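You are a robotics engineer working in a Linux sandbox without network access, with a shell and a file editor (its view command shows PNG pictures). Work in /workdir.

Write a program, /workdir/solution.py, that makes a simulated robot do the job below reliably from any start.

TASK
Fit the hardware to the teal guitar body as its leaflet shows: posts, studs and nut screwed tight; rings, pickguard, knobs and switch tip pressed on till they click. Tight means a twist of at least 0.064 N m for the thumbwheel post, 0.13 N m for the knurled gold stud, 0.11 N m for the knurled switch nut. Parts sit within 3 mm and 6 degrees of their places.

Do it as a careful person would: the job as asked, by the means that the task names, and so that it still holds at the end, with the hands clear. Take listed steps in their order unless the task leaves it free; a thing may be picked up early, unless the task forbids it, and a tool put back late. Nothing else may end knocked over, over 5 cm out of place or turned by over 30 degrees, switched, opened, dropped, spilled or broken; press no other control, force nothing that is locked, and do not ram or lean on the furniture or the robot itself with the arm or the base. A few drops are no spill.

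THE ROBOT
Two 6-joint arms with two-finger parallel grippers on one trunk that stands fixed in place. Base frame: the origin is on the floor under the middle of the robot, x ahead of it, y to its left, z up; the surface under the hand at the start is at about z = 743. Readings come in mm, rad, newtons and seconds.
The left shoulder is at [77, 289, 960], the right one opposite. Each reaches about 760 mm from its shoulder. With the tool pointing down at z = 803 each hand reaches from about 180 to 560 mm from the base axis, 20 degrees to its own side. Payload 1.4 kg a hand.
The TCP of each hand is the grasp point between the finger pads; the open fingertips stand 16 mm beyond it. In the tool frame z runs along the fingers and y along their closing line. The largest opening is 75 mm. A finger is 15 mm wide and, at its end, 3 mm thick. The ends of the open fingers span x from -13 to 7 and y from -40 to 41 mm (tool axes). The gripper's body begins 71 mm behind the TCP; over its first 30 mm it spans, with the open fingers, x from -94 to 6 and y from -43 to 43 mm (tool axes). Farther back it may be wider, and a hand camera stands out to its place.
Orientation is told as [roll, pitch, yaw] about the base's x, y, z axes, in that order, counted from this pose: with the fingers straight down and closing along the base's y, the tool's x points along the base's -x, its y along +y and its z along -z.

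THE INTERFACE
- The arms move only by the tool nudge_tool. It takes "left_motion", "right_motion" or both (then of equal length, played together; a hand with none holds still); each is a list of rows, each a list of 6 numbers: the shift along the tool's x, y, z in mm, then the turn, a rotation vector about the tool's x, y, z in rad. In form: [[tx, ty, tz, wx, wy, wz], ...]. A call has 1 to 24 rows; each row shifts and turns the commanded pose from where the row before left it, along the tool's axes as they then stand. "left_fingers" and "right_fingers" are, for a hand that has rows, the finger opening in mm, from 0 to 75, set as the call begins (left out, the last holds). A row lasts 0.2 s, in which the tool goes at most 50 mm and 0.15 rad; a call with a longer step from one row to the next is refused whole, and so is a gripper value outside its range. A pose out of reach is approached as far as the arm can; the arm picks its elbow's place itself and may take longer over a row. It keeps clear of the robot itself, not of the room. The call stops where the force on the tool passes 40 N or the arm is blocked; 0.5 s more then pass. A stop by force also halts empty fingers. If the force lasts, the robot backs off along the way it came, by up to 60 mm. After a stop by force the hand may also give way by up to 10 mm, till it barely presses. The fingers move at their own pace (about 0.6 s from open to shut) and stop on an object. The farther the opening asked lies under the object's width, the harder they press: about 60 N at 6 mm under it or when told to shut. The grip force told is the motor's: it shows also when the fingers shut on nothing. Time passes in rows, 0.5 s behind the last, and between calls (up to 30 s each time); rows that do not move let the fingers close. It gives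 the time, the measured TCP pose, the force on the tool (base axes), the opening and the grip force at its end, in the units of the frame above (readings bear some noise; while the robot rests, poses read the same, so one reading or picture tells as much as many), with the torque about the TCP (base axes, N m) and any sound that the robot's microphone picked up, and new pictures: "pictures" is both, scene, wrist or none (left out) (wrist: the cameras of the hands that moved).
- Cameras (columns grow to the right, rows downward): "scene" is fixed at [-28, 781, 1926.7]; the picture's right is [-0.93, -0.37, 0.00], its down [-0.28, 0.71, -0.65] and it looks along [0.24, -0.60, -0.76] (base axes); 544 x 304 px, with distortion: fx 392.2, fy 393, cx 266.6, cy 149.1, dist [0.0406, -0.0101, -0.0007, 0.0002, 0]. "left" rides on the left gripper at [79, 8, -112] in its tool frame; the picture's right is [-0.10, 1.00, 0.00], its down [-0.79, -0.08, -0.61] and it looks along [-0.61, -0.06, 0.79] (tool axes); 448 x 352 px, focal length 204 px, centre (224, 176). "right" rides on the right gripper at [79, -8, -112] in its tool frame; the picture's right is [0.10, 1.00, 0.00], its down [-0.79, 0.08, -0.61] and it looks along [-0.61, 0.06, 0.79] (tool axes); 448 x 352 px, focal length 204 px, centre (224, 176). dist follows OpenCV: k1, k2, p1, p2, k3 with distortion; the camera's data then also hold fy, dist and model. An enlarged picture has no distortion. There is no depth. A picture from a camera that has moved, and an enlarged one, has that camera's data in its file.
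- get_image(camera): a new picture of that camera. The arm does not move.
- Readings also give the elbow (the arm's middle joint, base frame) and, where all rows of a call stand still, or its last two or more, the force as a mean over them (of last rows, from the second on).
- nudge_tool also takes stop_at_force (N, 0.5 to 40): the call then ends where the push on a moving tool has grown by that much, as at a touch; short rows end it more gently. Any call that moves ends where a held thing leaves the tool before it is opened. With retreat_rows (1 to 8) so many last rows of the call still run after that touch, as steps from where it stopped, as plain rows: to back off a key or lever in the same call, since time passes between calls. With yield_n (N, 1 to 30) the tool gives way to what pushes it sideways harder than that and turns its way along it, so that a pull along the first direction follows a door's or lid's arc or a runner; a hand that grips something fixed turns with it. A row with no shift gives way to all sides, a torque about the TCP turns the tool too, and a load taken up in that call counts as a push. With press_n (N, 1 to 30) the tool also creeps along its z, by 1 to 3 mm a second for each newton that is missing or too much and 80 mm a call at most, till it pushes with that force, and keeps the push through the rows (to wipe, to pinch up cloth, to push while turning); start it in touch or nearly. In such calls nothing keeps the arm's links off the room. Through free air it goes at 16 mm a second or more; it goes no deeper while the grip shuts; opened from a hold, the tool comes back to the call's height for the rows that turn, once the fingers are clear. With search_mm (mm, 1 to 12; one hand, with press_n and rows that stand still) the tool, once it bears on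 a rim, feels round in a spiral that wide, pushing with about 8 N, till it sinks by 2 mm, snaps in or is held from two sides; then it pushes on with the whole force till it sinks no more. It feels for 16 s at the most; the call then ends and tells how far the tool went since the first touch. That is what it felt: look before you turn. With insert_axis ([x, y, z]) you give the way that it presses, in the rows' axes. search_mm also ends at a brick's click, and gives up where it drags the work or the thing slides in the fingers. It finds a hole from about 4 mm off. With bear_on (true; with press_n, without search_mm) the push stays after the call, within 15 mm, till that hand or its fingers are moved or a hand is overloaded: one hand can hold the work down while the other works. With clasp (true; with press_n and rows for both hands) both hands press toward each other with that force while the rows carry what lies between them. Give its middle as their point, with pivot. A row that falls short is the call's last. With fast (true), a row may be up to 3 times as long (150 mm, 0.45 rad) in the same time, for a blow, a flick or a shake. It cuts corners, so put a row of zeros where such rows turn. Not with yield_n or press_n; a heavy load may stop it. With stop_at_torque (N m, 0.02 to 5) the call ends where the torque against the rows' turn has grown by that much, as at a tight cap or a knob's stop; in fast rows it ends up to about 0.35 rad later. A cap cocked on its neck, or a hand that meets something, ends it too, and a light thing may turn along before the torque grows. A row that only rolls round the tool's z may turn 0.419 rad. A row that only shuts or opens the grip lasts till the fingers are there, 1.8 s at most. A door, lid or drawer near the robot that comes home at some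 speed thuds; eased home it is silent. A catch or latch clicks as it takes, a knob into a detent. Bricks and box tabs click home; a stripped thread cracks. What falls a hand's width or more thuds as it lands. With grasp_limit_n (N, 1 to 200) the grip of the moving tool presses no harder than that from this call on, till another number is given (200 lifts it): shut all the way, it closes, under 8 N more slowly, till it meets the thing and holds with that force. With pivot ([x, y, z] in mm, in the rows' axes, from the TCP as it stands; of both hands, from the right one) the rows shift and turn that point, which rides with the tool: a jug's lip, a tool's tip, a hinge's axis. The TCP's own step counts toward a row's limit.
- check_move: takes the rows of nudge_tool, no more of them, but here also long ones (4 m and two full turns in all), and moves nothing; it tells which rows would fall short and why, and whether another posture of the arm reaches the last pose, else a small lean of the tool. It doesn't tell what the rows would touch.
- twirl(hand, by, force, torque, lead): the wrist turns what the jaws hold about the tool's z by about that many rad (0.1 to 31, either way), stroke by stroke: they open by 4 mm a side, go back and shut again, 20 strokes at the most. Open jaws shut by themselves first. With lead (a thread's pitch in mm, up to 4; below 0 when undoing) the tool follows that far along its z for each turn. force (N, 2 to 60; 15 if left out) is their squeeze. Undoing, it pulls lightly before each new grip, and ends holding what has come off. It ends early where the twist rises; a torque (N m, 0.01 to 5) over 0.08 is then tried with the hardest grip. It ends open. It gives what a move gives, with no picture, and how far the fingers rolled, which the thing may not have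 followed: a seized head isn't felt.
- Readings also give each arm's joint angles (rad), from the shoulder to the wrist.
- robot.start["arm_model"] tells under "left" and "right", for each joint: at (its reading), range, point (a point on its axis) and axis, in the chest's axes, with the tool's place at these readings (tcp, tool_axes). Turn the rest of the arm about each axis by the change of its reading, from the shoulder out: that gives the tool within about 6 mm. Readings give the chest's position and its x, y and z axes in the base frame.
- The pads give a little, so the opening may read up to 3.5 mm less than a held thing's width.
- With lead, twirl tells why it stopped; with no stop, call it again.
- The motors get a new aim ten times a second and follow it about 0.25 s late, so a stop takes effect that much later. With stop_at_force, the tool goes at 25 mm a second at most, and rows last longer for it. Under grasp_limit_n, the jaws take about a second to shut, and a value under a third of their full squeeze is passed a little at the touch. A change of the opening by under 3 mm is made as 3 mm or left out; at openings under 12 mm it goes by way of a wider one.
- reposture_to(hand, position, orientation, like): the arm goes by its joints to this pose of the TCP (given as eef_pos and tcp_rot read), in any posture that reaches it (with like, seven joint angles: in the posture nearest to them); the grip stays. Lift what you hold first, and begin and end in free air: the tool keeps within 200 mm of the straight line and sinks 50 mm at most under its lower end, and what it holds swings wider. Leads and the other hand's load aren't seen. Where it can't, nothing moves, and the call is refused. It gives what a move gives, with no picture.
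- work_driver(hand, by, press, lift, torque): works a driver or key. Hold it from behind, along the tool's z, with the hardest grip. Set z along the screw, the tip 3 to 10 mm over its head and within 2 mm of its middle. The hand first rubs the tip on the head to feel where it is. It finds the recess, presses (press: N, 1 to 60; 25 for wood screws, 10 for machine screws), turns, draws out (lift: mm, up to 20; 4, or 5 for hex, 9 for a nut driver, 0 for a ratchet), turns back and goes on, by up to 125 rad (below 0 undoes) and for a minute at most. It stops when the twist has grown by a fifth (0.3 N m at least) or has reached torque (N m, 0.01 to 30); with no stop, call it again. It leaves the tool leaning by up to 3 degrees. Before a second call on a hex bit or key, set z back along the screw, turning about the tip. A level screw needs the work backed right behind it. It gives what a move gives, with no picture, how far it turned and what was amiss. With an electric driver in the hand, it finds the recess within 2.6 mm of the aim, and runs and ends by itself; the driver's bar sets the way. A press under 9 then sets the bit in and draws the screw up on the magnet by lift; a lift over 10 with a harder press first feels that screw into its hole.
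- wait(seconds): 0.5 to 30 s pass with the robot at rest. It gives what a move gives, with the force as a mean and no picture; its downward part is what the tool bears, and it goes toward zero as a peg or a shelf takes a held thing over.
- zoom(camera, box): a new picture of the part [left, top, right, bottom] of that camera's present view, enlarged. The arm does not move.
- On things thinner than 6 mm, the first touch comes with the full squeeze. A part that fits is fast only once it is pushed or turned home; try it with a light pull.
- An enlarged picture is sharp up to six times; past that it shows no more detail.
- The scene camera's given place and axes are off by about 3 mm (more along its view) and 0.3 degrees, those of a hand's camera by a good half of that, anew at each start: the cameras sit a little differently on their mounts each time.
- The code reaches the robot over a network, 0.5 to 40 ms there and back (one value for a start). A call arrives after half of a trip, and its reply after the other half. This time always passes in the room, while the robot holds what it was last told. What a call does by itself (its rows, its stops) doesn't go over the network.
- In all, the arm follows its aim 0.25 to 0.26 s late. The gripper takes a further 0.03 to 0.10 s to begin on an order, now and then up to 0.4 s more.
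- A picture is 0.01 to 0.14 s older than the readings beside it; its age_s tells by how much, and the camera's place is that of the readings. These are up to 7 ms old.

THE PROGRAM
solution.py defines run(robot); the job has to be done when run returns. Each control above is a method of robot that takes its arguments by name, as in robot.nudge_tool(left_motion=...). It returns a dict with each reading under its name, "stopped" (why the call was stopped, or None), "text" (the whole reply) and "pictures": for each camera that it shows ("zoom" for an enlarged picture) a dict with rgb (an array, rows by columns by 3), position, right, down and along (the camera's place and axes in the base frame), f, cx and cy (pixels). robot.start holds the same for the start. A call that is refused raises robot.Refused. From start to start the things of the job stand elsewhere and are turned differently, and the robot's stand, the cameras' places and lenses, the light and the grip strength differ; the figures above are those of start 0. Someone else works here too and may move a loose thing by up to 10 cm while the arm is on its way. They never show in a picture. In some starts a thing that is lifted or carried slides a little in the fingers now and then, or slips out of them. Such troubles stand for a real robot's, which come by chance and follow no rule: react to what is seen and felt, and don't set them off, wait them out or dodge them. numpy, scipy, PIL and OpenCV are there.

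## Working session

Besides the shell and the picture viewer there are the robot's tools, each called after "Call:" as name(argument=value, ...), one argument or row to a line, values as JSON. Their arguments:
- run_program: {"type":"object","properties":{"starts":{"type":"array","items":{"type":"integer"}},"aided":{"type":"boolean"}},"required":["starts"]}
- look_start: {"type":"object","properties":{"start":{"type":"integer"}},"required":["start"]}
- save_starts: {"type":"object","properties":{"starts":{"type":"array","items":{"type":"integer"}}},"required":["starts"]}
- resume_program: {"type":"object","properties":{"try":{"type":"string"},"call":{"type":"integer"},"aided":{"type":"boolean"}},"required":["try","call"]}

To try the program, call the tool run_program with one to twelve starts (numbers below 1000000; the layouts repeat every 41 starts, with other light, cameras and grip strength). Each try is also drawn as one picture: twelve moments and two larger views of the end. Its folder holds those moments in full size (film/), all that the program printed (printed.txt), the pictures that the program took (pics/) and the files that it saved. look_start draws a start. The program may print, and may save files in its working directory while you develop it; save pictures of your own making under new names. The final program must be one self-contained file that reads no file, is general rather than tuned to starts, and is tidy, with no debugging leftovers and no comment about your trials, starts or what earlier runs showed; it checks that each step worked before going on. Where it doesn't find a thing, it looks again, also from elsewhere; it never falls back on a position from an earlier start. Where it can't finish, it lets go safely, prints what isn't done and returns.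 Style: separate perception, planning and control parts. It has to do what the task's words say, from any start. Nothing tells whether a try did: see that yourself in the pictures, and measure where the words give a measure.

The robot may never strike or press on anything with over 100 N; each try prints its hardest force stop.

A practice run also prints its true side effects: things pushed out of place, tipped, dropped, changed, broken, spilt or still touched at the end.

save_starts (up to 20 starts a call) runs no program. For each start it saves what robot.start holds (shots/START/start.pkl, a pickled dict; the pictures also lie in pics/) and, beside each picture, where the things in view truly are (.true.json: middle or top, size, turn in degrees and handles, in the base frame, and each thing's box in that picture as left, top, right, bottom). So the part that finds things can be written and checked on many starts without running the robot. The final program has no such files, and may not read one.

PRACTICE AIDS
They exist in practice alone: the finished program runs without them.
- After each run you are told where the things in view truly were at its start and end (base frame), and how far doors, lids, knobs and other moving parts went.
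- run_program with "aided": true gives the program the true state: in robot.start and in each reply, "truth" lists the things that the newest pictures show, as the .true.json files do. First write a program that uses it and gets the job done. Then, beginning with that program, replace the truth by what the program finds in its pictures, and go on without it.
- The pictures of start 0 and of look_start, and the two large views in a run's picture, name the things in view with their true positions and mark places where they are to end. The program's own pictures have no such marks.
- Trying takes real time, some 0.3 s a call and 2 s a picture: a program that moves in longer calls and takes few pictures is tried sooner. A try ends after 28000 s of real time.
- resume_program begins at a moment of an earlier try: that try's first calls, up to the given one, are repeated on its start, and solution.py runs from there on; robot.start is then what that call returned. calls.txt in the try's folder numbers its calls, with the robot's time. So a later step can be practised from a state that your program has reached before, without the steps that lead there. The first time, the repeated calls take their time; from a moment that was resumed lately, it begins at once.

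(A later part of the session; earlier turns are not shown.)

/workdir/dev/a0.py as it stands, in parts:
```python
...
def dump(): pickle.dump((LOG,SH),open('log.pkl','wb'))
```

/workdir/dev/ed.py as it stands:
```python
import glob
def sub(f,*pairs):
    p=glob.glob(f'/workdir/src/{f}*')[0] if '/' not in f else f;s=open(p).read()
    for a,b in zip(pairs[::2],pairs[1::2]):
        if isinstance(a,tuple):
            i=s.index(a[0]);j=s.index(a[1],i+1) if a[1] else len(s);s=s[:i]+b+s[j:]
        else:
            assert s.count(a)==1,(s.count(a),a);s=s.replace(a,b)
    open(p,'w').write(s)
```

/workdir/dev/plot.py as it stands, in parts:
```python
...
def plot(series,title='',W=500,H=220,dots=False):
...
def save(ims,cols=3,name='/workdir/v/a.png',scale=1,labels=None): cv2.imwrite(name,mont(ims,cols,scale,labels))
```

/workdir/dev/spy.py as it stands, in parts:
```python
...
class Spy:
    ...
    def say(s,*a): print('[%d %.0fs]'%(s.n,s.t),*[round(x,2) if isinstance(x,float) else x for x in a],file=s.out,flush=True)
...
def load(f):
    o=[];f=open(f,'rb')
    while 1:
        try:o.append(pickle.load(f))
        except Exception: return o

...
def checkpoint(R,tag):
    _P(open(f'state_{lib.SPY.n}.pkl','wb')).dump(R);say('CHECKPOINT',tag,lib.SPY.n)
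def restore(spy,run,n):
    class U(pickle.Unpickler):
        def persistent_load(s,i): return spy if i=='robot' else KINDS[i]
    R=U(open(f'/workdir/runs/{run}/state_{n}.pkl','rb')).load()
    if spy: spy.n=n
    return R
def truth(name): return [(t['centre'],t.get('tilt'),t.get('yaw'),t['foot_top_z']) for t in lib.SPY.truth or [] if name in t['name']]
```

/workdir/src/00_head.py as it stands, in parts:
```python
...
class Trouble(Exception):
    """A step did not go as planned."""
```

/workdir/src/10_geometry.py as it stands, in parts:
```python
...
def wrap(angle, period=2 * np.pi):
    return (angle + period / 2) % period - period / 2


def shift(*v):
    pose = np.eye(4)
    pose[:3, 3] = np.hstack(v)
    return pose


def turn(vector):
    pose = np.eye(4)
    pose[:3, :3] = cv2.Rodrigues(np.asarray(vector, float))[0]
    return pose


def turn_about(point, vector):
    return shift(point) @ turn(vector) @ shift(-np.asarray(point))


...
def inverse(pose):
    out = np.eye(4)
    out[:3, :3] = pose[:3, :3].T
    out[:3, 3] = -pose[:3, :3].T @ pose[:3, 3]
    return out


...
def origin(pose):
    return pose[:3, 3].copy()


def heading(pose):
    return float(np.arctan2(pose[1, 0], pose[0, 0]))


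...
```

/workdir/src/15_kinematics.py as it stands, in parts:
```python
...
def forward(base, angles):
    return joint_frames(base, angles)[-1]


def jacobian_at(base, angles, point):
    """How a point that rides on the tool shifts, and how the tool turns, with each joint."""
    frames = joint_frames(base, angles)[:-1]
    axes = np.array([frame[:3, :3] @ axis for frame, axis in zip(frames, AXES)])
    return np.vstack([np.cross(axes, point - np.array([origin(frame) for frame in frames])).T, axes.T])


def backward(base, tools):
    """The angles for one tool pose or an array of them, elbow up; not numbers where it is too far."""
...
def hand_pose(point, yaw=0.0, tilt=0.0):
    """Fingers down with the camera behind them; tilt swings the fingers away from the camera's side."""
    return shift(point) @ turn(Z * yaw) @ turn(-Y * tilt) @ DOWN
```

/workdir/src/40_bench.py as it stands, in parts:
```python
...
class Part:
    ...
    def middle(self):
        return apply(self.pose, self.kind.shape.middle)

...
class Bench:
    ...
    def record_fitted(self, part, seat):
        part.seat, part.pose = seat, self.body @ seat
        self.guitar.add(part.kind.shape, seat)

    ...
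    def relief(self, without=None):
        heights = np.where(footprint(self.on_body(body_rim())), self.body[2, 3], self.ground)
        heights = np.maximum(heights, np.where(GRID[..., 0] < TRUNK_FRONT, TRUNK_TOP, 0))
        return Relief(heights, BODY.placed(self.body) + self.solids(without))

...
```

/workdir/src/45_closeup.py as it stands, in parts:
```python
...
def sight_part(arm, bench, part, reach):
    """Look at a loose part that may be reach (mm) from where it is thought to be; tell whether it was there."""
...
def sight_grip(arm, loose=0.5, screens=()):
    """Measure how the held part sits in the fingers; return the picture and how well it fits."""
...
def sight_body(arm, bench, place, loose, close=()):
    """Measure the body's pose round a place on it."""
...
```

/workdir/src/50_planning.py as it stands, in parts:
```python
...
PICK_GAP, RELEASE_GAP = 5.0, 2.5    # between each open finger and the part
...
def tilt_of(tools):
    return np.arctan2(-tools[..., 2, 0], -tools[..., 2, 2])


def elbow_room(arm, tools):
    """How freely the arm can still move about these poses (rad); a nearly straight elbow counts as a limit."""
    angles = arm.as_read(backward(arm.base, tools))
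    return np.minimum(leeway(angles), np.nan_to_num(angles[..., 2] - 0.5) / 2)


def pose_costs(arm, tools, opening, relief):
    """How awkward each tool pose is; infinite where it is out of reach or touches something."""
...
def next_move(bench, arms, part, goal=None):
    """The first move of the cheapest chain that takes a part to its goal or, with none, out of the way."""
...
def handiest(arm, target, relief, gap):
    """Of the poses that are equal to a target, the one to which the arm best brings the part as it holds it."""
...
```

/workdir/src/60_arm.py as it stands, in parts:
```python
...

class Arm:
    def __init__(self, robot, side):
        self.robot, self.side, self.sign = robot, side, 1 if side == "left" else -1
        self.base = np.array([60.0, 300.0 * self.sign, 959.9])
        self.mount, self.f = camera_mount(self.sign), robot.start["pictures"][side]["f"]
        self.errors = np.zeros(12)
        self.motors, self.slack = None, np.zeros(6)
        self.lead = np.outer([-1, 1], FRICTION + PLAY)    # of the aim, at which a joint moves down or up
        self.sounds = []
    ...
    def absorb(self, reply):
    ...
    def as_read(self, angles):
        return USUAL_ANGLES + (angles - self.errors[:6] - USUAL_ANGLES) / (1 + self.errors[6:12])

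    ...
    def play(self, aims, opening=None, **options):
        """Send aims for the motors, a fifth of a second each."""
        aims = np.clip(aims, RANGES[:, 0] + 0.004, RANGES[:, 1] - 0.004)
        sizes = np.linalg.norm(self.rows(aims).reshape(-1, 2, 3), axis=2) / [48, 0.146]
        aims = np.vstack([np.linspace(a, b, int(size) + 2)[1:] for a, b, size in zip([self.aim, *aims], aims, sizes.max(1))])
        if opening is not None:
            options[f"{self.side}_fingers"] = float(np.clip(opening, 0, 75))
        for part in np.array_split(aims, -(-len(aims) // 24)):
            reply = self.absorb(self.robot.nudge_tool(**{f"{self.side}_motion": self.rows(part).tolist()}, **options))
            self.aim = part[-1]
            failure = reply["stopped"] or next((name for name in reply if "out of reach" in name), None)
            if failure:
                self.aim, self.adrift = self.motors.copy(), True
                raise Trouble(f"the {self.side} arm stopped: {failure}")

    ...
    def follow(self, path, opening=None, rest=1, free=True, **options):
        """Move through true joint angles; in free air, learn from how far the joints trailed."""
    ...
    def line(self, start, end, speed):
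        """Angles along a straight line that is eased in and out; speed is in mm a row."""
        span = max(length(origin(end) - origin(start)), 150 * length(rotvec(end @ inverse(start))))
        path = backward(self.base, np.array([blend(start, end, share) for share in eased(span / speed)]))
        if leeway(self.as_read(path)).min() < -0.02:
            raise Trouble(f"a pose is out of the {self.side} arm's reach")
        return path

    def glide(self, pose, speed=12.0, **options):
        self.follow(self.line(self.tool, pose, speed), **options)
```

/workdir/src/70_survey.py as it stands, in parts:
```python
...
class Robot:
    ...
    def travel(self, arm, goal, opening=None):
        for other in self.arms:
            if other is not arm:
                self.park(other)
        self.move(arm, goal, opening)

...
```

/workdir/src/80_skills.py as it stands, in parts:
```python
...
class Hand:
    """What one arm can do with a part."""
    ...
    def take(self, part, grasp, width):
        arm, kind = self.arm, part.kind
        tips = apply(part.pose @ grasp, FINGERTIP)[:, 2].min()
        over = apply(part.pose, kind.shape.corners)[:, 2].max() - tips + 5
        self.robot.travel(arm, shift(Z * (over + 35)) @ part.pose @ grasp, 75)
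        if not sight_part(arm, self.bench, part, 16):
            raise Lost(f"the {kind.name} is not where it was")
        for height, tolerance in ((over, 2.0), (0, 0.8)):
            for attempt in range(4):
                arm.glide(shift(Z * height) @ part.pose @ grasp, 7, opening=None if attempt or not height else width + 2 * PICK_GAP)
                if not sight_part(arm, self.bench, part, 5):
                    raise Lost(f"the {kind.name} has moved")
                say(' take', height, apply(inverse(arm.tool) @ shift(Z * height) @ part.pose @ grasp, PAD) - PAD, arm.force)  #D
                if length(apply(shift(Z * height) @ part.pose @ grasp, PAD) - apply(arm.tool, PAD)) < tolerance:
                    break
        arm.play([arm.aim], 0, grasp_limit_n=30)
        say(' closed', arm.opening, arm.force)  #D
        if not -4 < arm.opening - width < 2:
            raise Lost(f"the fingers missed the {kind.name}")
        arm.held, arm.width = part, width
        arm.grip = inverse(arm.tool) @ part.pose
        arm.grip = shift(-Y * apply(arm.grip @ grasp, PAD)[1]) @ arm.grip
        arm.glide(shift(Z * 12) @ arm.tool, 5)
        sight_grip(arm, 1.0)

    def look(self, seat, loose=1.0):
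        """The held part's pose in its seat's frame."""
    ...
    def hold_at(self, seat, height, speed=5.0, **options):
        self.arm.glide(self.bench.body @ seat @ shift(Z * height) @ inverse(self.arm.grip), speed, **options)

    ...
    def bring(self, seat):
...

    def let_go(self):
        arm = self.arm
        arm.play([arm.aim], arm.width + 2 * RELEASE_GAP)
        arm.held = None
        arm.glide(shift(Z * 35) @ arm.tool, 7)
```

```bash
cd /workdir && grep -v '   body\|   grip' runs/015*/notes.txt | cut -c1-220 | sed 's/  */ /g'
```

```text
[134 155s] at [-0.08 -0.07 3.04 -0.23 0.15 -0.02] F [-0.5 0.9 5. ] M [ 0.09 0. -0.01] open 15.7
[136 161s] turn -26.0 roll -1.304 lag -11.06 F [ 1.1 -2.1 0.7] M [0.01 0.03 0.03] grip 15.8 12.7
[142 175s] turn 163.0 roll -1.308 lag -8.36 F [ 3.5 -4.5 0.5] M [0.1 0.01 0.05] grip 15.8 8.8
[148 189s] turn -7.0 roll -1.304 lag -11.93 F [ 2.3 -4. 1.6] M [-0.03 0.05 0. ] grip 16.2 7.0
[154 203s] turn -177.0 roll -1.302 lag -15.18 F [ 1.9 -2.8 1.7] M [-0.04 0.07 0.05] grip 15.8 15.6
[160 216s] turn 12.0 roll -1.307 lag -8.92 F [ 2.8 -2.5 2.8] M [-0.02 0.04 0.05] grip 16.1 8.0
[166 231s] turn -160.0 roll -1.303 lag -12.08 F [-0.5 -0.4 1.9] M [-0.08 -0.08 0.02] grip 16.0 12.1
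[170 238s] CHECKPOINT nearly 170
[172 240s] step 1.35 -161.0 roll 1.356 lag -7.27 F [1.9 3.6 4.3] M [ 0.05 -0.01 -0.03] grip 15.3 59.2
[173 241s] step 1.20 -169.0 roll 1.217 lag -14.26 F [-0.1 2.5 4.2] M [0.19 0.11 0.1 ] grip 15.3 59.2
[174 242s] step 1.05 -177.0 roll 1.076 lag -18.04 F [0. 3.7 5.1] M [0.31 0.21 0.03] grip 15.3 58.6
[175 243s] step 0.90 175.0 roll 0.933 lag -18.0 F [-2.1 5.3 4.3] M [ 0.03 -0.19 0.05] grip 15.3 59.0
[176 244s] step 0.75 166.0 roll 0.787 lag -13.47 F [-3.4 6.3 4.2] M [ 0.18 -0.15 0.1 ] grip 15.3 58.6
[177 245s] step 0.70 164.0 roll 0.748 lag -21.5 F [-0.8 3.5 4.8] M [ 0.29 -0.03 0.11] grip 15.3 59.5
[178 246s] step 0.65 161.0 roll 0.694 lag -14.07 F [-0.8 2. 3.8] M [0.47 0.13 0.07] grip 15.3 59.0
[179 246s] step 0.60 159.0 roll 0.657 lag -23.36 F [0.2 2.7 6.7] M [0.3 0.24 0.12] grip 15.3 58.6
[180 247s] step 0.55 155.0 roll 0.601 lag -13.65 F [-0.1 3. 2.1] M [0.09 0.02 0.06] grip 15.3 58.8
[181 248s] step 0.50 153.0 roll 0.566 lag -24.72 F [ 4.5 -1.6 6.8] M [0.39 0.17 0.08] grip 15.3 58.6
[182 249s] step 0.45 150.0 roll 0.509 lag -14.66 F [-3.3 4.5 3.6] M [ 0.03 -0.11 0.11] grip 15.3 59.5
[183 249s] step 0.40 148.0 roll 0.470 lag -21.03 F [ 4.8 -0.7 6.7] M [0.29 0.17 0.07] grip 15.3 59.0
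[184 250s] step 0.35 145.0 roll 0.419 lag -16.6 F [-1.4 3.1 3.7] M [ 0.15 -0.05 0.12] grip 15.3 58.9
[185 251s] step 0.30 142.0 roll 0.375 lag -19.01 F [-0.5 3.2 3. ] M [ 0.11 -0.06 0.1 ] grip 15.3 58.8
[186 252s] step 0.25 139.0 roll 0.330 lag -19.65 F [ 1.9 -0.3 8.1] M [0.39 0.1 0.15] grip 15.3 59.7
[187 252s] step 0.20 137.0 roll 0.281 lag -16.19 F [ 2.6 -0.7 4.9] M [ 0.13 -0.02 0.12] grip 15.3 59.0
[188 253s] step 0.15 134.0 roll 0.243 lag -24.03 F [0.3 1.7 6.1] M [0.41 0. 0.17] grip 15.1 59.1
[189 254s] step 0.10 131.0 roll 0.196 lag -22.74 F [ 4.4 -1. 5.4] M [0.32 0.06 0.12] grip 15.1 58.9
[190 255s] step 0.05 129.0 roll 0.150 lag -22.2 F [2.4 2.4 4. ] M [-0.07 -0.06 0.1 ] grip 15.1 59.0
[191 256s] step 0.00 126.0 roll 0.108 lag -26.35 F [ 5.3 -3. 4.4] M [0.18 0.12 0.18] grip 15.1 58.7
[192 256s] step -0.05 126.0 roll 0.084 lag -47.87 F [-0.3 2.2 5.7] M [0.1 0. 0.35] grip 15.1 58.9
[193 257s] step -0.10 126.0 roll 0.052 lag -61.18 F [-3. 4.5 4.7] M [ 0.01 -0.08 0.6 ] grip 15.1 59.1
[194 258s] step -0.15 126.0 roll 0.016 lag -70.98 F [-2.6 3. 5.9] M [ 0.13 -0.07 0.68] grip 15.3 59.4
[195 259s] step -0.20 126.0 roll -0.026 lag -74.23 F [ 3.5 -2.1 7.8] M [0.11 0. 0.59] grip 15.3 59.3
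[196 260s] step -0.25 126.0 roll -0.079 lag -67.64 F [1.5 0.9 5.7] M [ 0.01 -0.02 0.54] grip 15.4 58.9
[197 260s] step -0.30 126.0 roll -0.129 lag -62.53 F [ 4. -2.1 7.9] M [ 0.03 -0.02 0.48] grip 15.4 58.4
[198 261s] step -0.35 126.0 roll -0.183 lag -54.38 F [ 4.1 -2.7 3.3] M [0.04 0.07 0.42] grip 15.4 58.7
[199 262s] step -0.40 126.0 roll -0.236 lag -47.35 F [-1.8 4.2 4.7] M [ 0.05 -0.16 0.44] grip 15.4 58.6
[200 262s] step -0.45 126.0 roll -0.286 lag -42.6 F [ 3.4 -2. 8.5] M [ 0.08 -0.03 0.32] grip 15.3 58.8
[201 263s] step -0.50 126.0 roll -0.338 lag -37.09 F [-1. 1.6 3.1] M [ 0.01 -0.09 0.29] grip 15.3 58.6
[202 264s] step -0.55 126.0 roll -0.377 lag -43.44 F [-1.4 2.8 2.2] M [ 0.04 -0.07 0.35] grip 15.1 59.1
[203 265s] step -0.60 126.0 roll -0.411 lag -55.88 F [0.4 0.3 2.3] M [ 0.02 -0.07 0.41] grip 15.1 58.5
[204 265s] step -0.65 126.0 roll -0.447 lag -65.66 F [-1.4 2.6 2.1] M [ 0.01 -0.06 0.55] grip 15.3 58.6
[205 266s] step -0.70 126.0 roll -0.483 lag -75.34 F [-0.9 1.9 2.9] M [ 0.04 -0.11 0.65] grip 15.3 58.8
[206 267s] step -0.75 126.0 roll -0.533 lag -71.59 F [ 4.8 -3. 6. ] M [0.01 0.14 0.59] grip 15.3 58.7
[207 268s] step -0.80 126.0 roll -0.587 lag -64.59 F [ 3.1 -1.6 3.1] M [-0.01 -0.07 0.54] grip 15.4 58.9
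[208 268s] step -0.85 126.0 roll -0.638 lag -59.76 F [-0.7 3.2 3.5] M [-0.13 0.1 0.55] grip 15.4 58.4
[209 269s] step -0.90 126.0 roll -0.689 lag -54.71 F [1. 0.9 5.9] M [-0.04 -0.12 0.43] grip 15.4 59.0
[210 270s] step -0.95 126.0 roll -0.742 lag -48.5 F [0.7 1.9 3.1] M [ 0.02 -0.06 0.33] grip 15.3 58.8
[211 271s] step -1.00 126.0 roll -0.798 lag -39.11 F [-1.5 3.7 -0.2] M [-0.1 0.1 0.32] grip 15.3 58.7
[212 271s] step -1.05 126.0 roll -0.844 lag -40.06 F [ 3.2 -2.8 6.9] M [-0.05 0.03 0.29] grip 15.3 58.8
[213 272s] step -1.20 126.0 roll -0.957 lag -69.53 F [ 2.8 -3.7 2.7] M [-0.01 0.18 0.54] grip 15.3 58.9
[214 273s] step -1.35 126.0 roll -1.111 lag -58.5 F [ 4. -3.2 4.6] M [0.09 0.15 0.49] grip 15.4 58.3
[215 274s] step -1.50 126.0 roll -1.275 lag -38.73 F [ 5.3 -5.5 4. ] M [0.17 0.42 0.31] grip 15.3 58.5
[216 275s] step -1.65 126.0 roll -1.406 lag -55.07 F [ 2. -1.5 4.4] M [0.12 0.18 0.46] grip 15.1 59.1
[217 276s] step -1.80 126.0 roll -1.537 lag -72.6 F [ 0.1 -2. 4.6] M [0.01 0.03 0.52] grip 15.3 58.7
[218 277s] step -1.95 126.0 roll -1.702 lag -58.56 F [ 2.7 -3.8 3.5] M [0.06 0.16 0.43] grip 15.4 59.1
[218 277s] real 108 cpu 1 {'nudge_tool': (80, 104), 'zoom': (8, 4)}
```

```bash
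cd /workdir/dev && python - <<'E'
from ed import sub
sub('60',"    def glide(self, pose, speed=12.0, **options):\n        self.follow(self.line(self.tool, pose, speed), **options)\n",
'''    def glide(self, pose, speed=12.0, **options):
        self.follow(self.line(self.tool, pose, speed), **options)

    def push(self, pose, point, force):
        """Aim so far beyond a pose that the joints' springs press a point of the tool down with a force (N)."""
        angles = backward(self.base, pose)
        give = -force * jacobian_at(self.base, angles, point)[2] / STIFFNESS
        aim = self.as_read(angles) + give + np.clip(give, -FRICTION, FRICTION)
        self.play(np.vstack([np.linspace(self.aim, aim, 7)[1:], aim, aim]))
''',
'''                raise Trouble(f"the {self.side} arm stopped: {failure}")''','''                raise Stopped(f"the {self.side} arm: {failure}")''',
"class Arm:",'''class Stopped(Trouble):
    """The robot ended a motion early."""


class Arm:''')
open('../src/50_planning.py','a').write('''

def turning_range(arm, tool, axis, opening, relief):
    """How far the tool can turn from a pose, clockwise (below 0) and back, about an upright axis through a point."""
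    step, limits = 0.1, []
    for way in (-1, 1):
        tools = np.array([turn_about(axis, Z * way * step * k) @ tool for k in range(1, 40)])
        good = pose_costs(arm, tools, opening, relief) - 4 * tilt_of(tools) ** 2 < 2.9
        good &= elbow_room(arm, tools) > min(0.12, elbow_room(arm, tool) - 0.02)
        limits.append(way * step * np.cumprod(good).sum())
    return limits
''')
sub('80',"    def let_go(self):",'''    def stroke(self, seat, start, end, height, **options):
        """Turn the hand about a seat's axis, from one angle to another."""
        arm = self.arm
        angles = np.linspace(start, end, int(abs(end - start) / 0.135) + 2)[1:]
        tools = np.array([self.bench.body @ seat @ shift(Z * height) @ turn(Z * angle) for angle in angles]) @ inverse(arm.grip)
        arm.follow(backward(arm.base, tools), **options)

    def screw(self, seat, height):
        arm, bench, part = self.arm, self.bench, self.arm.held
        opening, axis = arm.width + 2 * PICK_GAP, origin(bench.body @ seat)
        last, first = turning_range(arm, arm.tool, axis, opening, bench.relief(part))
        angle, turned = 0.0, 0.0
        say('range', last, first)  #D
        while turned < 45:
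            before = arm.tool
            try:
                self.stroke(seat, angle, last, height - (0.5 if turned else 3), rest=0, free=False, stop_at_torque=0.25)
                turned, height, angle = turned + angle - last, height - (angle - last) / (2 * np.pi), last
            except Stopped:
                now = heading(inverse(bench.body @ seat) @ arm.tool @ arm.grip)
                now = (angle + last) / 2 + wrap(now - (angle + last) / 2)
                turned, angle = turned + angle - now, now
                height = self.look(seat)[2, 3]
                for _ in range(6):
                    self.stroke(seat, angle, angle - 0.03, height, rest=0, free=False)
                    angle -= 0.03
                    say('  twist', turned, (arm.aim - arm.motors)[5] * 1e3, arm.moment, arm.force)  #D
                    if arm.moment[2] > 0.25:
                        return
            say(' stroke', turned, arm.moment, arm.force, arm.opening)  #D
            arm.play([arm.aim], opening)
            self.stroke(seat, angle, first, height)
            angle = first
            sight_body(arm, bench, origin(seat), 1.0)
            self.stroke(seat, angle, angle, height)
            arm.play([arm.aim], 0, grasp_limit_n=45)
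            height = self.look(seat)[2, 3]
        raise Trouble(f"the {part.kind.name} does not get tight")

    def put_down(self, target):
        arm, bench, part = self.arm, self.bench, self.arm.held
        target = handiest(arm, target, bench.relief(part), PICK_GAP)
        tool = target @ inverse(arm.grip)
        self.robot.travel(arm, shift(Z * 25) @ tool)
        sight_grip(arm)
        tool = target @ inverse(arm.grip)
        arm.glide(shift(Z * 7) @ tool, 6)
        for k in range(3):
            arm.glide(shift(-Z * 4 * k) @ tool, 2, free=False)
            say(' down', -4 * k, six(arm.tool @ arm.grip @ inverse(target))[3:], origin(arm.tool) - origin(tool), arm.force)  #D
        arm.push(arm.tool, origin(arm.tool), 0)
        part.pose = arm.tool @ arm.grip
        self.let_go()
        sight_part(arm, bench, part, 10)

    def let_go(self):''',"grasp_limit_n=30","grasp_limit_n=45")
E
cd .. && cat dev/head.txt - > solution.py <<'E'
def step(R,i):
    b=R.bench;kind,seat0=STEPS[i];part=min((p for p in b.parts if p.kind is kind and p.seat is None),key=lambda p:p.middle[0]);say('=====',i,kind.name)
    for _ in range(3):
        m=next_move(b,R.arms,part,b.body@seat0);a=m.arm;H=Hand(R,a);H.take(part,m.grasp,m.width)
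        if m.last: break
        H.put_down(m.target)
    seat=H.bring(seat0)
    for h in (kind.entry-3,0,-5):
        H.hold_at(seat,h,3,free=False);e=H.look(seat)
    if kind.torque: H.screw(seat,e[2,3])
    else:
        for f in (8,15,22,30) if kind.clicks else (6,):
            a.push(b.body@seat@inverse(a.grip),origin(b.body@seat),f);say('push',f);e=H.look(seat)
    a.push(a.tool,origin(a.tool),0);e=H.look(seat);H.let_go();sight_part(a,b,part,5);say('RESULT',six(inverse(b.body@seat)@part.pose),truth(kind.name.split()[-1]))
    b.record_fitted(part,seat@shift(Z*e[2,3]));checkpoint(R,i+1)
def work(robot):
    R=restore(robot,'012_start1',103)
    for i in range(20): step(R,i)
E
```

```text
(no output)
```

Call:
resume_program(
  try="012_start1",
  call=103,
  aided=true,
)

```text
start 1: the program ran to its end; ended at 242 s after 113 calls; force stops 0; side effects: none; picture: runs/016_start1/film.png
truly, at the start (base frame, mm): cream humbucker middle [285.0, -396.0, 751.0], turned -24.0 degrees; silver humbucker middle [222.0, -523.0, 751.0], turned -93.0 degrees; saddle bridge middle [438.0, 449.0, 746.0], turned -37.0 degrees; gold tailpiece middle [509.0, 235.0, 747.0], turned -4.0 degrees; round switch plate middle [331.0, -552.0, 741.0], turned 112.0 degrees; thumbwheel post middle [645.0, 172.0, 755.0], turned 111.0 degrees; thumbwheel post middle [574.0, 321.0, 755.0], turned -165.0 degrees; knurled gold stud middle [556.0, 190.0, 753.0], turned 143.0 degrees; knurled gold stud middle [200.0, 314.0, 753.0], turned -143.0 degrees; pickup ring middle [383.0, -382.0, 744.0], turned -89.0 degrees; pickup ring middle [336.0, -484.0, 744.0], turned -80.0 degrees; pickup ring middle [619.0, -440.0, 744.0], turned -59.0 degrees; cream pickguard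 middle [483.0, -435.0, 755.0], turned -92.0 degrees; amber volume knob middle [493.0, 350.0, 748.0], turned -143.0 degrees; amber volume knob middle [229.0, 249.0, 748.0], turned 37.0 degrees; black tone knob middle [237.0, 366.0, 748.0], turned 84.0 degrees
truly, at the end (base frame, mm): cream humbucker middle [285.0, -396.0, 751.0], turned -24.0 degrees; silver humbucker middle [222.0, -523.0, 751.0], turned -93.0 degrees; black humbucker middle [209.0, -427.0, 751.0], turned 23.0 degrees; saddle bridge middle [438.0, 449.0, 746.0], turned -37.0 degrees; gold tailpiece middle [509.0, 235.0, 747.0], turned -4.0 degrees; round switch plate middle [331.0, -552.0, 741.0], turned 112.0 degrees; thumbwheel post middle [645.0, 172.0, 755.0], turned 111.0 degrees; thumbwheel post middle [407.0, -24.0, 791.0], turned -53.0 degrees; knurled gold stud middle [556.0, 190.0, 753.0], turned 143.0 degrees; knurled gold stud middle [200.0, 314.0, 753.0], turned -143.0 degrees; pickup ring middle [383.0, -382.0, 744.0], turned -89.0 degrees; pickup ring middle [336.0, -484.0, 744.0], turned -80.0 degrees; pickup ring middle [619.0, -440.0, 744.0], turned -59.0 degrees; cream pickguard middle [483.0, -435.0, 755.0], turned -92.0 degrees; amber volume knob middle [493.0, 350.0, 748.0], turned -143.0 degrees; amber volume knob middle [229.0, 249.0, 748.0], turned 37.0 degrees
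```

```bash
cd /workdir && cat > dev/n.sh <<'E'
#!/bin/bash
# n.sh run [exclude-regex] [width]
cat /workdir/runs/$1*/notes.txt | grep -Ev "${2:-^$}" | sed 's/  */ /g; s/\[ /[/g' | cut -c1-${3:-170}
E
chmod +x dev/n.sh; dev/n.sh 016 '   body|   grip|   part| take | stroke' | tail -150
```

```text
[103 0s] ===== 0 thumbwheel post
[103 0s] plan thumbwheel post n 1 total 0.02 pick 0.02 put 0.0 left tilt 0.0 0.0 from [553.64 347.92 753.88] to 0 [403.74 -10.58 777.38] mins [0.02 inf] [0. 0.]
[123 110s] closed 15.5 [0.44 -0.05 -0.03]
[130 123s] at [-1.16 -2.97 24.63 -0.06 0.5 0.13] F [0.16 0.93 0.53] M [-0.02 0.03 0.02] open 15.5
[133 125s] at [0.73 -0.18 15.25 -0.01 -0.02 0.07] F [-1. 1.1 -0.5] M [0.01 0. 0.01] open 15.5
[136 126s] at [-1.23 -0.35 12.73 0.06 0.29 -0. ] F [-0.6 2.1 0.7] M [0. 0. 0.01] open 15.5
[139 127s] at [0.05 0.17 11.33 -0.31 -0.05 -0.14] F [0.5 0.5 0.3] M [-0.02 0.05 0.05] open 15.5
[142 128s] at [-0.08 0.21 6.76 0.12 0.09 0.12] F [-1.9 0.1 0.1] M [0.01 0.01 -0.02] open 15.5
[145 130s] at [-0.12 0.12 2.91 -0.47 0.04 -0.2 ] F [-1.6 0.2 2.2] M [-0.04 -0.04 -0.01] open 15.5
[148 131s] at [-0.11 0.13 2.9 -0.45 0.04 -0.2 ] F [-3. 2.4 4.1] M [-0.01 -0.06 0. ] open 15.5
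[148 131s] range -0.2 3.8
[157 143s] at [-4.72 3.77 5.29 -4.51 5.07 -142.53] F [1.38 -0.45 -0.09] M [0.02 0.06 -0.02] open 15.5
[167 162s] at [-0.6 0.38 3.72 -0.3 -0.5 -142.72] F [-1.83 2.31 0.65] M [-0.01 -0.01 0.01] open 15.5
[177 179s] at [-2.27 1.9 1.42 -1.85 3.04 -142.07] F [-0.81 1.61 0.39] M [-0.04 -0.04 -0.07] open 15.4
[187 198s] at [0.84 -0.84 1.11 2.21 -3.9 -142.47] F [3.33 -3.1 -0.04] M [0.06 -0.02 0.02] open 15.5
[197 216s] at [-0.43 0.11 1.36 -0.55 -0.53 -142.59] F [2.22 -1.38 0.01] M [-0.01 0.03 -0.04] open 15.5
[199 222s] >> nudge_tool {'stopped': 'stopped in row 7 (left hand): the torque grew by the amount asked; the commanded pose is now the measured one', 'stopped in row 7 (l
[201 222s] at [0.21 -0.15 0.94 -0.62 0.48 59.08] F [1.4 1.3 -0.3] M [-0.06 0.08 -0.08] open 15.3
[202 223s] twist 18.97 -19.34 [0.03 -0.17 0.09] [-3. 1.4 -0.4]
[203 223s] twist 18.97 -29.01 [0.01 -0.13 0.12] [-2.5 1.8 -0.2]
[204 224s] twist 18.97 -41.01 [0.02 -0.1 0.21] [-2. 1. 0.8]
[205 225s] twist 18.97 -32.05 [0.02 -0.08 0.19] [2.7 -3.8 0.8]
[206 226s] twist 18.97 -34.2 [-0.01 -0.08 0.27] [-3.1 2.4 0.5]
[209 228s] at [-0.08 0.15 -0.08 -0.25 -0.27 52.11] F [-0.56 0.84 -0.3 ] M [-0.01 -0.02 -0.05] open 15.3
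[212 231s] RESULT [-0.14 0.11 -0.17 0.09 -0.26 51.86] [([645.0, 172.0, 755.0], 0, 111.0, [740.0, 770.0]), ([407.0, -24.0, 791.0], 0, -53.0, [776.0, 806.0])]
[212 231s] CHECKPOINT 1 212
[212 231s] ===== 1 thumbwheel post
[212 231s] plan thumbwheel post n 89 total 13.24 pick 3.19 put 1.49 left tilt -0.6 -0.61 from [633.46 198.38 754.26] to 38 [444. 312. 740.98] mins [3.01 inf] [0. 0.]
[216 242s] Traceback (most recent call last):
 File "solution.py", line 6, in run
 try: work(robot)
 ~~~~^^^^^^^
 File "solution.py", line 26, in work
 for i in range(20): step(R,i)
 ~~~~^^^^^
 File "solution.py", line 12, in step
 m=next_move(b,R.arms,part,b.body@seat0);a=m.arm;H=Hand(R,a);H.take(part,m.grasp,m.width)
 ~~~~~~^^^^^^^^^^^^^^^^^^^^^^
 File "/workdir/src/80_skills.py", line 24, in take
 arm.glide(shift(Z * height) @ part.pose @ grasp, 7, opening=None if attempt or not height else width + 2 * PICK_GAP)
 ~~~~~~~~~^^^^^^^^^^^^^^^^^^^^^^^^^^^^^^^^^^^^^^^^^^^^^^^^^^^^^^^^^^^^^^^^^^^^^^^^^^^^^^^^^^^^^^^^^^^^^^^^^^^^^^^^^^^
 File "/workdir/src/60_arm.py", line 158, in glide
 self.follow(self.line(self.tool, pose, speed), **options)
 ~~~~~~~~~^^^^^^^^^^^^^^^^^^^^^^^^
 File "/workdir/src/60_arm.py", line 154, in line
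 raise Trouble(f"a pose is out of the {self.side} arm's reach")
lib.Trouble: a pose is out of the left arm's reach

[216 242s] real 113 cpu 4 {'nudge_tool': (67, 93), 'zoom': (45, 16), 'reposture_to': (1, 1)}
```

```bash
cd /workdir && dev/n.sh 016 '   body|   grip| at |twist' | head -32; cat > dev/d28.py <<'E'
from spy import *
C=load('../runs/016_start1/calls.pkl');R=restore(None,'012_start1',103);a=R.left;print(a.lead*1e3)
T=forward(a.base,a.aim)
for n,name,kw,dt,r in C:
    if name=='reposture_to': break
    if name!='nudge_tool' or 'left_motion' not in kw: continue
    Q=[backward(a.base,T)]
    for row in kw['left_motion']: T=T@shift(row[:3])@turn(row[3:]);Q.append(backward(a.base,T))
    m=a.motors;a.absorb(r);Q=np.array(Q);d=np.diff(Q,axis=0);d=d[abs(d).max(1)>1e-7]
    if n<160: print(n,len(Q)-1,'lag',((Q[-1]-a.motors)*1e3).round(0),'moved',((a.motors-m)*1e3).round(0),'last',(d[-1]*1e3).round(0) if len(d) else '',a.motors[1:3])
E
cd dev; python d28.py | sed 's/\. / /g; s/\.\]/]/g; s/  */ /g'
```

```text
[103 0s] ===== 0 thumbwheel post
[103 0s] plan thumbwheel post n 1 total 0.02 pick 0.02 put 0.0 left tilt 0.0 0.0 from [553.64 347.92 753.88] to 0 [403.74 -10.58 777.38] mins [0.02 inf] [0. 0.]
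[106 99s] part 16 sup 0.74 hue 1.0 merit 0.74 moved [3.09 -3.83 -1.24] lean 0.01 foot -3.34
[108 101s] part 5 sup 0.84 hue 0.95 merit 0.84 moved [0.39 0.09 -0.31] lean 0.01 foot -3.65
[108 101s] take 26.53 [1.91 -2.13 0.15] [-0.1 -0.3 -0.1]
[110 102s] part 5 sup 0.83 hue 0.99 merit 0.83 moved [-0.3 -0.07 -0.21] lean 0.01 foot -3.87
[110 102s] take 26.53 [0.18 2.27 -0.54] [-3.8 -0.5 0.7]
[112 103s] part 5 sup 0.79 hue 0.96 merit 0.79 moved [0.68 -0.16 1.53] lean 0.01 foot -2.33
[112 103s] take 26.53 [0.68 -2.18 -5.9 ] [2.6 0.1 -1.4]
[114 104s] part 5 sup 0.86 hue 0.97 merit 0.86 moved [-0.35 0.14 -1.23] lean 0.01 foot -3.56
[114 104s] take 26.53 [0.03 -0.72 0.46] [-1.5 0.2 -1.2]
[116 106s] part 5 sup 0.81 hue 1.0 merit 0.81 moved [-0.35 -0.11 -0.23] lean 0.0 foot -3.8
[116 106s] take 0 [0.47 0.01 3.77] [-2.4 0. 0.9]
[118 107s] part 5 sup 0.8 hue 1.0 merit 0.8 moved [0.06 -0.34 0.7 ] lean 0.0 foot -3.1
[118 107s] take 0 [-0.82 0.28 -0.94] [2.4 0.2 -0.6]
[120 108s] part 5 sup 0.81 hue 1.0 merit 0.81 moved [-0.16 -0.16 0.11] lean 0.01 foot -2.99
[120 108s] take 0 [0.1 -3.36 -4.22] [-0.9 0.1 -0.4]
[122 109s] part 5 sup 0.81 hue 1.0 merit 0.81 moved [0.36 -0.02 0.07] lean 0.01 foot -2.92
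[122 109s] take 0 [-0.09 -0.97 -0.46] [3.6 0.2 -1.5]
[123 110s] closed 15.5 [0.44 -0.05 -0.03]
[148 131s] range -0.2 3.8
[149 132s] stroke 0.2 [-0.15 -0.12 0. ] [0.2 -1.8 -0.3] 15.5
[159 151s] stroke 4.2 [0.13 -0.03 0.03] [3.3 -4.3 0.1] 15.5
[169 169s] stroke 8.2 [0.16 0.07 0.05] [1.2 -1.9 -0.7] 15.5
[179 187s] stroke 12.2 [0.09 0.11 0.03] [-1.2 2.3 -0.2] 15.4
[189 205s] stroke 16.2 [0.04 -0.03 0.06] [0.2 -1.7 -0.4] 15.4
[199 222s] >> nudge_tool {'stopped': 'stopped in row 7 (left hand): the torque grew by the amount asked; the commanded pose is now the measured one', 'stopped in row 7 (l
[212 231s] part 5 sup 0.82 hue 1.0 merit 0.82 moved [0.11 0. -0.1 ] lean 0.0 foot 36.59
[212 231s] RESULT [-0.14 0.11 -0.17 0.09 -0.26 51.86] [([645.0, 172.0, 755.0], 0, 111.0, [740.0, 770.0]), ([407.0, -24.0, 791.0], 0, -53.0, [776.0, 806.0])]
[212 231s] CHECKPOINT 1 212
[212 231s] ===== 1 thumbwheel post
[212 231s] plan thumbwheel post n 89 total 13.24 pick 3.19 put 1.49 left tilt -0.6 -0.61 from [633.46 198.38 754.26] to 38 [444. 312. 740.98] mins [3.01 inf] [0. 0.]
[[ -1.66 -13.78 -3 -5.88 -6.92 -10.44]
 [ 10.48 10.96 10.62 5.33 7.36 3.3 ]]
105 22 lag [-3 11 -7 4 3 5] moved [ -11 1041 -984 -66 13 1833] last [ -0 26 -25 -1 0 46] [0.99 0.96]
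107 7 lag [-5 13 5 -6 -5 2] moved [ -7 56 41 -83 -11 3] last [-1 7 2 -9 -1 0] [1.05 1 ]
109 2 lag [-4 2 11 -9 -1 -7] moved [ -3 15 -26 3 1 -9] last [ -2 4 -20 -1 5 -17] [1.06 0.97]
111 2 lag [ -4 -25 10 -5 3 -8] moved [-0 -0 17 -7 1 -6] last [ -0 -28 16 -2 5 -7] [1.06 0.99]
113 2 lag [ -4 -26 11 -8 7 5] moved [ -1 -3 -20 22 0 5] last [ -1 -4 -19 19 4 17] [1.06 0.97]
115 5 lag [ -4 13 8 -9 4 -10] moved [ 0 26 51 -86 3 -11] last [ -0 7 7 -16 0 -2] [1.09 1.02]
117 2 lag [ -2 5 7 -10 -4 -9] moved [ -2 15 -14 -0 -6 -13] last [ -0 8 -15 -1 -14 -12] [1.1 1.01]
119 2 lag [ 8 -24 3 1 4 -7] moved [ 4 -3 15 -2 7 -4] last [ 14 -32 11 8 15 -2] [1.1 1.02]
121 2 lag [ 9 -23 -0 -2 -7 3] moved [ 0 -4 -9 6 -4 9] last [ 0 -3 -12 2 -15 18] [1.09 1.01]
123 1 lag [ 6 -24 -0 -2 -7 3] moved [ 3 0 -0 -0 -0 -0] last [1.09 1.01]
124 4 lag [ 5 -25 -9 7 -6 3] moved [ 0 -17 -4 23 -0 -0] last [ 0 -5 -4 9 -0 0] [1.08 1.01]
126 17 lag [ -1 -15 9 -6 -0 -13] moved [ -322 -531 484 41 -7 -1005] last [-28 -46 43 3 -0 -89] [0.55 1.49]
127 17 lag [ -5 8 -11 -1 6 -4] moved [ -468 22 10 -35 11 -1603] last [-24 27 -24 -3 0 -84] [0.57 1.5 ]
128 17 lag [-6 9 7 -1 8 -5] moved [-216 245 -220 -30 1 -749] last [ 0 1 16 -3 0 -0] [0.81 1.28]
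131 4 lag [ -5 6 9 -10 9 4] moved [ -4 12 18 -18 -0 5] last [-2 4 5 -7 1 1] [0.82 1.3 ]
134 2 lag [-4 8 10 -7 2 -1] moved [ -2 5 1 -12 1 -0] last [-0 7 2 -9 -7 -4] [0.83 1.3 ]
137 2 lag [-3 10 5 -5 7 4] moved [-2 -0 8 -4 5 1] last [-1 1 3 -2 9 6] [0.83 1.31]
140 3 lag [ 6 10 4 -4 -4 1] moved [ 8 8 5 -12 -9 2] last [ 1 5 1 -5 -3 0] [0.84 1.31]
143 4 lag [ 1 13 9 -12 10 -4] moved [ -3 6 7 -13 3 -6] last [-2 3 3 -6 1 -0] [0.84 1.32]
146 4 lag [ 9 25 7 -19 -9 -3] moved [ 4 0 1 -1 -6 1] last [ 1 5 0 -4 -2 0] [0.84 1.32]
149 2 lag [ 9 -24 22 -26 -5 -19] moved [ 5 -24 38 -5 2 -193] last [ 3 -15 28 -12 8 -103] [0.82 1.36]
150 1 lag [ 10 -22 17 -20 -6 -16] moved [-0 -2 5 -7 0 -3] last [0.82 1.36]
151 16 lag [ 7 1 10 -6 3 7] moved [ 87 282 -532 240 -0 1904] last [ 11 3 -5 2 1 122] [1.1 0.83]
152 16 lag [ -5 -26 21 -13 4 5] moved [ 85 -279 518 -241 9 1912] last [ -3 -21 39 -17 0 136] [0.82 1.35]
154 2 lag [ -2 -23 13 -5 -6 -1] moved [ -9 -2 6 -10 -4 9] last [ -6 1 -2 -2 -14 2] [0.82 1.36]
155 1 lag [ -2 -23 12 -13 -3 -0] moved [-0 0 1 7 -2 -0] last [0.82 1.36]
158 16 lag [ -0 1 10 -23 -11 -13] moved [ -77 158 -302 74 -17 -1913] last [ -7 1 -2 1 -13 -126] [0.98 1.06]
159 15 lag [ 5 -23 11 7 -5 -8] moved [ -41 -126 230 15 -76 -1957] last [ 2 -10 18 4 5 -136] [0.85 1.29]
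```

```bash
cd /workdir && cat dev/head.txt - > solution.py <<'E'
def work(robot):
    R=restore(robot,'012_start1',103);a=R.left;rng=np.random.default_rng(0);O={}
    R.travel(a,hand_pose([545,330,830],1.5));a.play([a.aim]*3);q0=a.motors.copy()
    def rec(k,aims,**kw): a.play(aims,**kw);O.setdefault(k,[]).append((np.array(aims)-q0,a.motors-q0,a.force,a.moment))
    a.play([q0]*2)
    for s in np.r_[0:42:1.5,42:-48:-1.5,-48:10:1.5]: rec('ramp',[q0+s*1e-3*np.array([.5,1,1,.7,.7,.7])])
    for name,n,hi,lo in (('d1',16,3.5,1.0),('d2',10,5,1.5),('d3',12,2.2,2.2)):
        for i in range(16):
            t=q0+rng.uniform(-8,8,6)*1e-3
            rec(name,[t+FRICTION*A*(-1)**k for k,A in enumerate(np.linspace(hi,lo,n))]+[t])
    for i in range(30): rec('jump',[q0+rng.uniform(-1,1,6)*FRICTION*4]*2)
    pickle.dump(O,open('O.pkl','wb'))
E
```

```text
(no output)
```

Call:
resume_program(
  try="012_start1",
  call=103,
)

```text
start 1: the program ran to its end; ended at 484 s after 225 calls; force stops 0; side effects: none; picture: runs/017_start1/film.png
truly, at the start (base frame, mm): cream humbucker middle [285.0, -396.0, 751.0], turned -24.0 degrees; silver humbucker middle [222.0, -523.0, 751.0], turned -93.0 degrees; saddle bridge middle [438.0, 449.0, 746.0], turned -37.0 degrees; gold tailpiece middle [509.0, 235.0, 747.0], turned -4.0 degrees; round switch plate middle [331.0, -552.0, 741.0], turned 112.0 degrees; thumbwheel post middle [645.0, 172.0, 755.0], turned 111.0 degrees; thumbwheel post middle [574.0, 321.0, 755.0], turned -165.0 degrees; knurled gold stud middle [556.0, 190.0, 753.0], turned 143.0 degrees; knurled gold stud middle [200.0, 314.0, 753.0], turned -143.0 degrees; pickup ring middle [383.0, -382.0, 744.0], turned -89.0 degrees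; pickup ring middle [336.0, -484.0, 744.0], turned -80.0 degrees; pickup ring middle [619.0, -440.0, 744.0], turned -59.0 degrees; cream pickguard middle [483.0, -435.0, 755.0], turned -92.0 degrees; amber volume knob middle [493.0, 350.0, 748.0], turned -143.0 degrees; amber volume knob middle [229.0, 249.0, 748.0], turned 37.0 degrees; black tone knob middle [237.0, 366.0, 748.0], turned 84.0 degrees
truly, at the end (base frame, mm): cream humbucker middle [285.0, -396.0, 751.0], turned -24.0 degrees; silver humbucker middle [222.0, -523.0, 751.0], turned -93.0 degrees; black humbucker middle [209.0, -427.0, 751.0], turned 23.0 degrees; saddle bridge middle [438.0, 449.0, 746.0], turned -37.0 degrees; gold tailpiece middle [509.0, 235.0, 747.0], turned -4.0 degrees; round switch plate middle [331.0, -552.0, 741.0], turned 112.0 degrees; thumbwheel post middle [645.0, 172.0, 755.0], turned 111.0 degrees; thumbwheel post middle [574.0, 321.0, 755.0], turned -165.0 degrees; knurled gold stud middle [556.0, 190.0, 753.0], turned 143.0 degrees; knurled gold stud middle [200.0, 314.0, 753.0], turned -143.0 degrees; pickup ring middle [383.0, -382.0, 744.0], turned -89.0 degrees; pickup ring middle [336.0, -484.0, 744.0], turned -80.0 degrees; pickup ring middle [619.0, -440.0, 744.0], turned -59.0 degrees; cream pickguard middle [483.0, -435.0, 755.0], turned -92.0 degrees; amber volume knob middle [493.0, 350.0, 748.0], turned -143.0 degrees; amber volume knob middle [229.0, 249.0, 748.0], turned 37.0 degrees
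```

```bash
cd /workdir/dev && ./n.sh 017 | tail; cat > d29.py <<'E'
from spy import *; from plot import *
O=pickle.load(open('../runs/017_start1/O.pkl','rb'));ims=[]
g=lambda k:(np.array([o[0][-1] for o in O[k]])*1e3,np.array([o[1] for o in O[k]])*1e3)
for j in range(5):
    A,M=g('ramp');ims.append(plot([(A[:,j],M[:,j])],'ramp %d'%j))
    ims.append(plot([(g(k)[0][:,j],g(k)[1][:,j]) for k in('d1','d2','d3')],'dither',dots=True))
    A,M=g('jump');ims.append(plot([(np.diff(M[:,j]),(A-M)[1:,j])],'jump: lag vs moved',dots=True))
for k in('d1','d2','d3'): A,M=g(k);print(k,(A-M).mean(0),(A-M).std(0))
save(ims,3)
E
python d29.py
```

```text
[328 484s] real 176 cpu 1 {'nudge_tool': (225, 175)}
d1 [ 1.74 -4.54  1.59 -0.37  1.    0.08] [2.2  4.68 8.36 5.59 1.63 2.17]
d2 [  1.91   0.9  -10.18   6.37   1.96   0.35] [ 1.42  4.18 11.56  6.58  1.4   2.18]
d3 [-0.72  4.   -9.77  8.5   4.02  4.5 ] [ 2.15  4.03 11.93  6.74  1.48  2.95]
```

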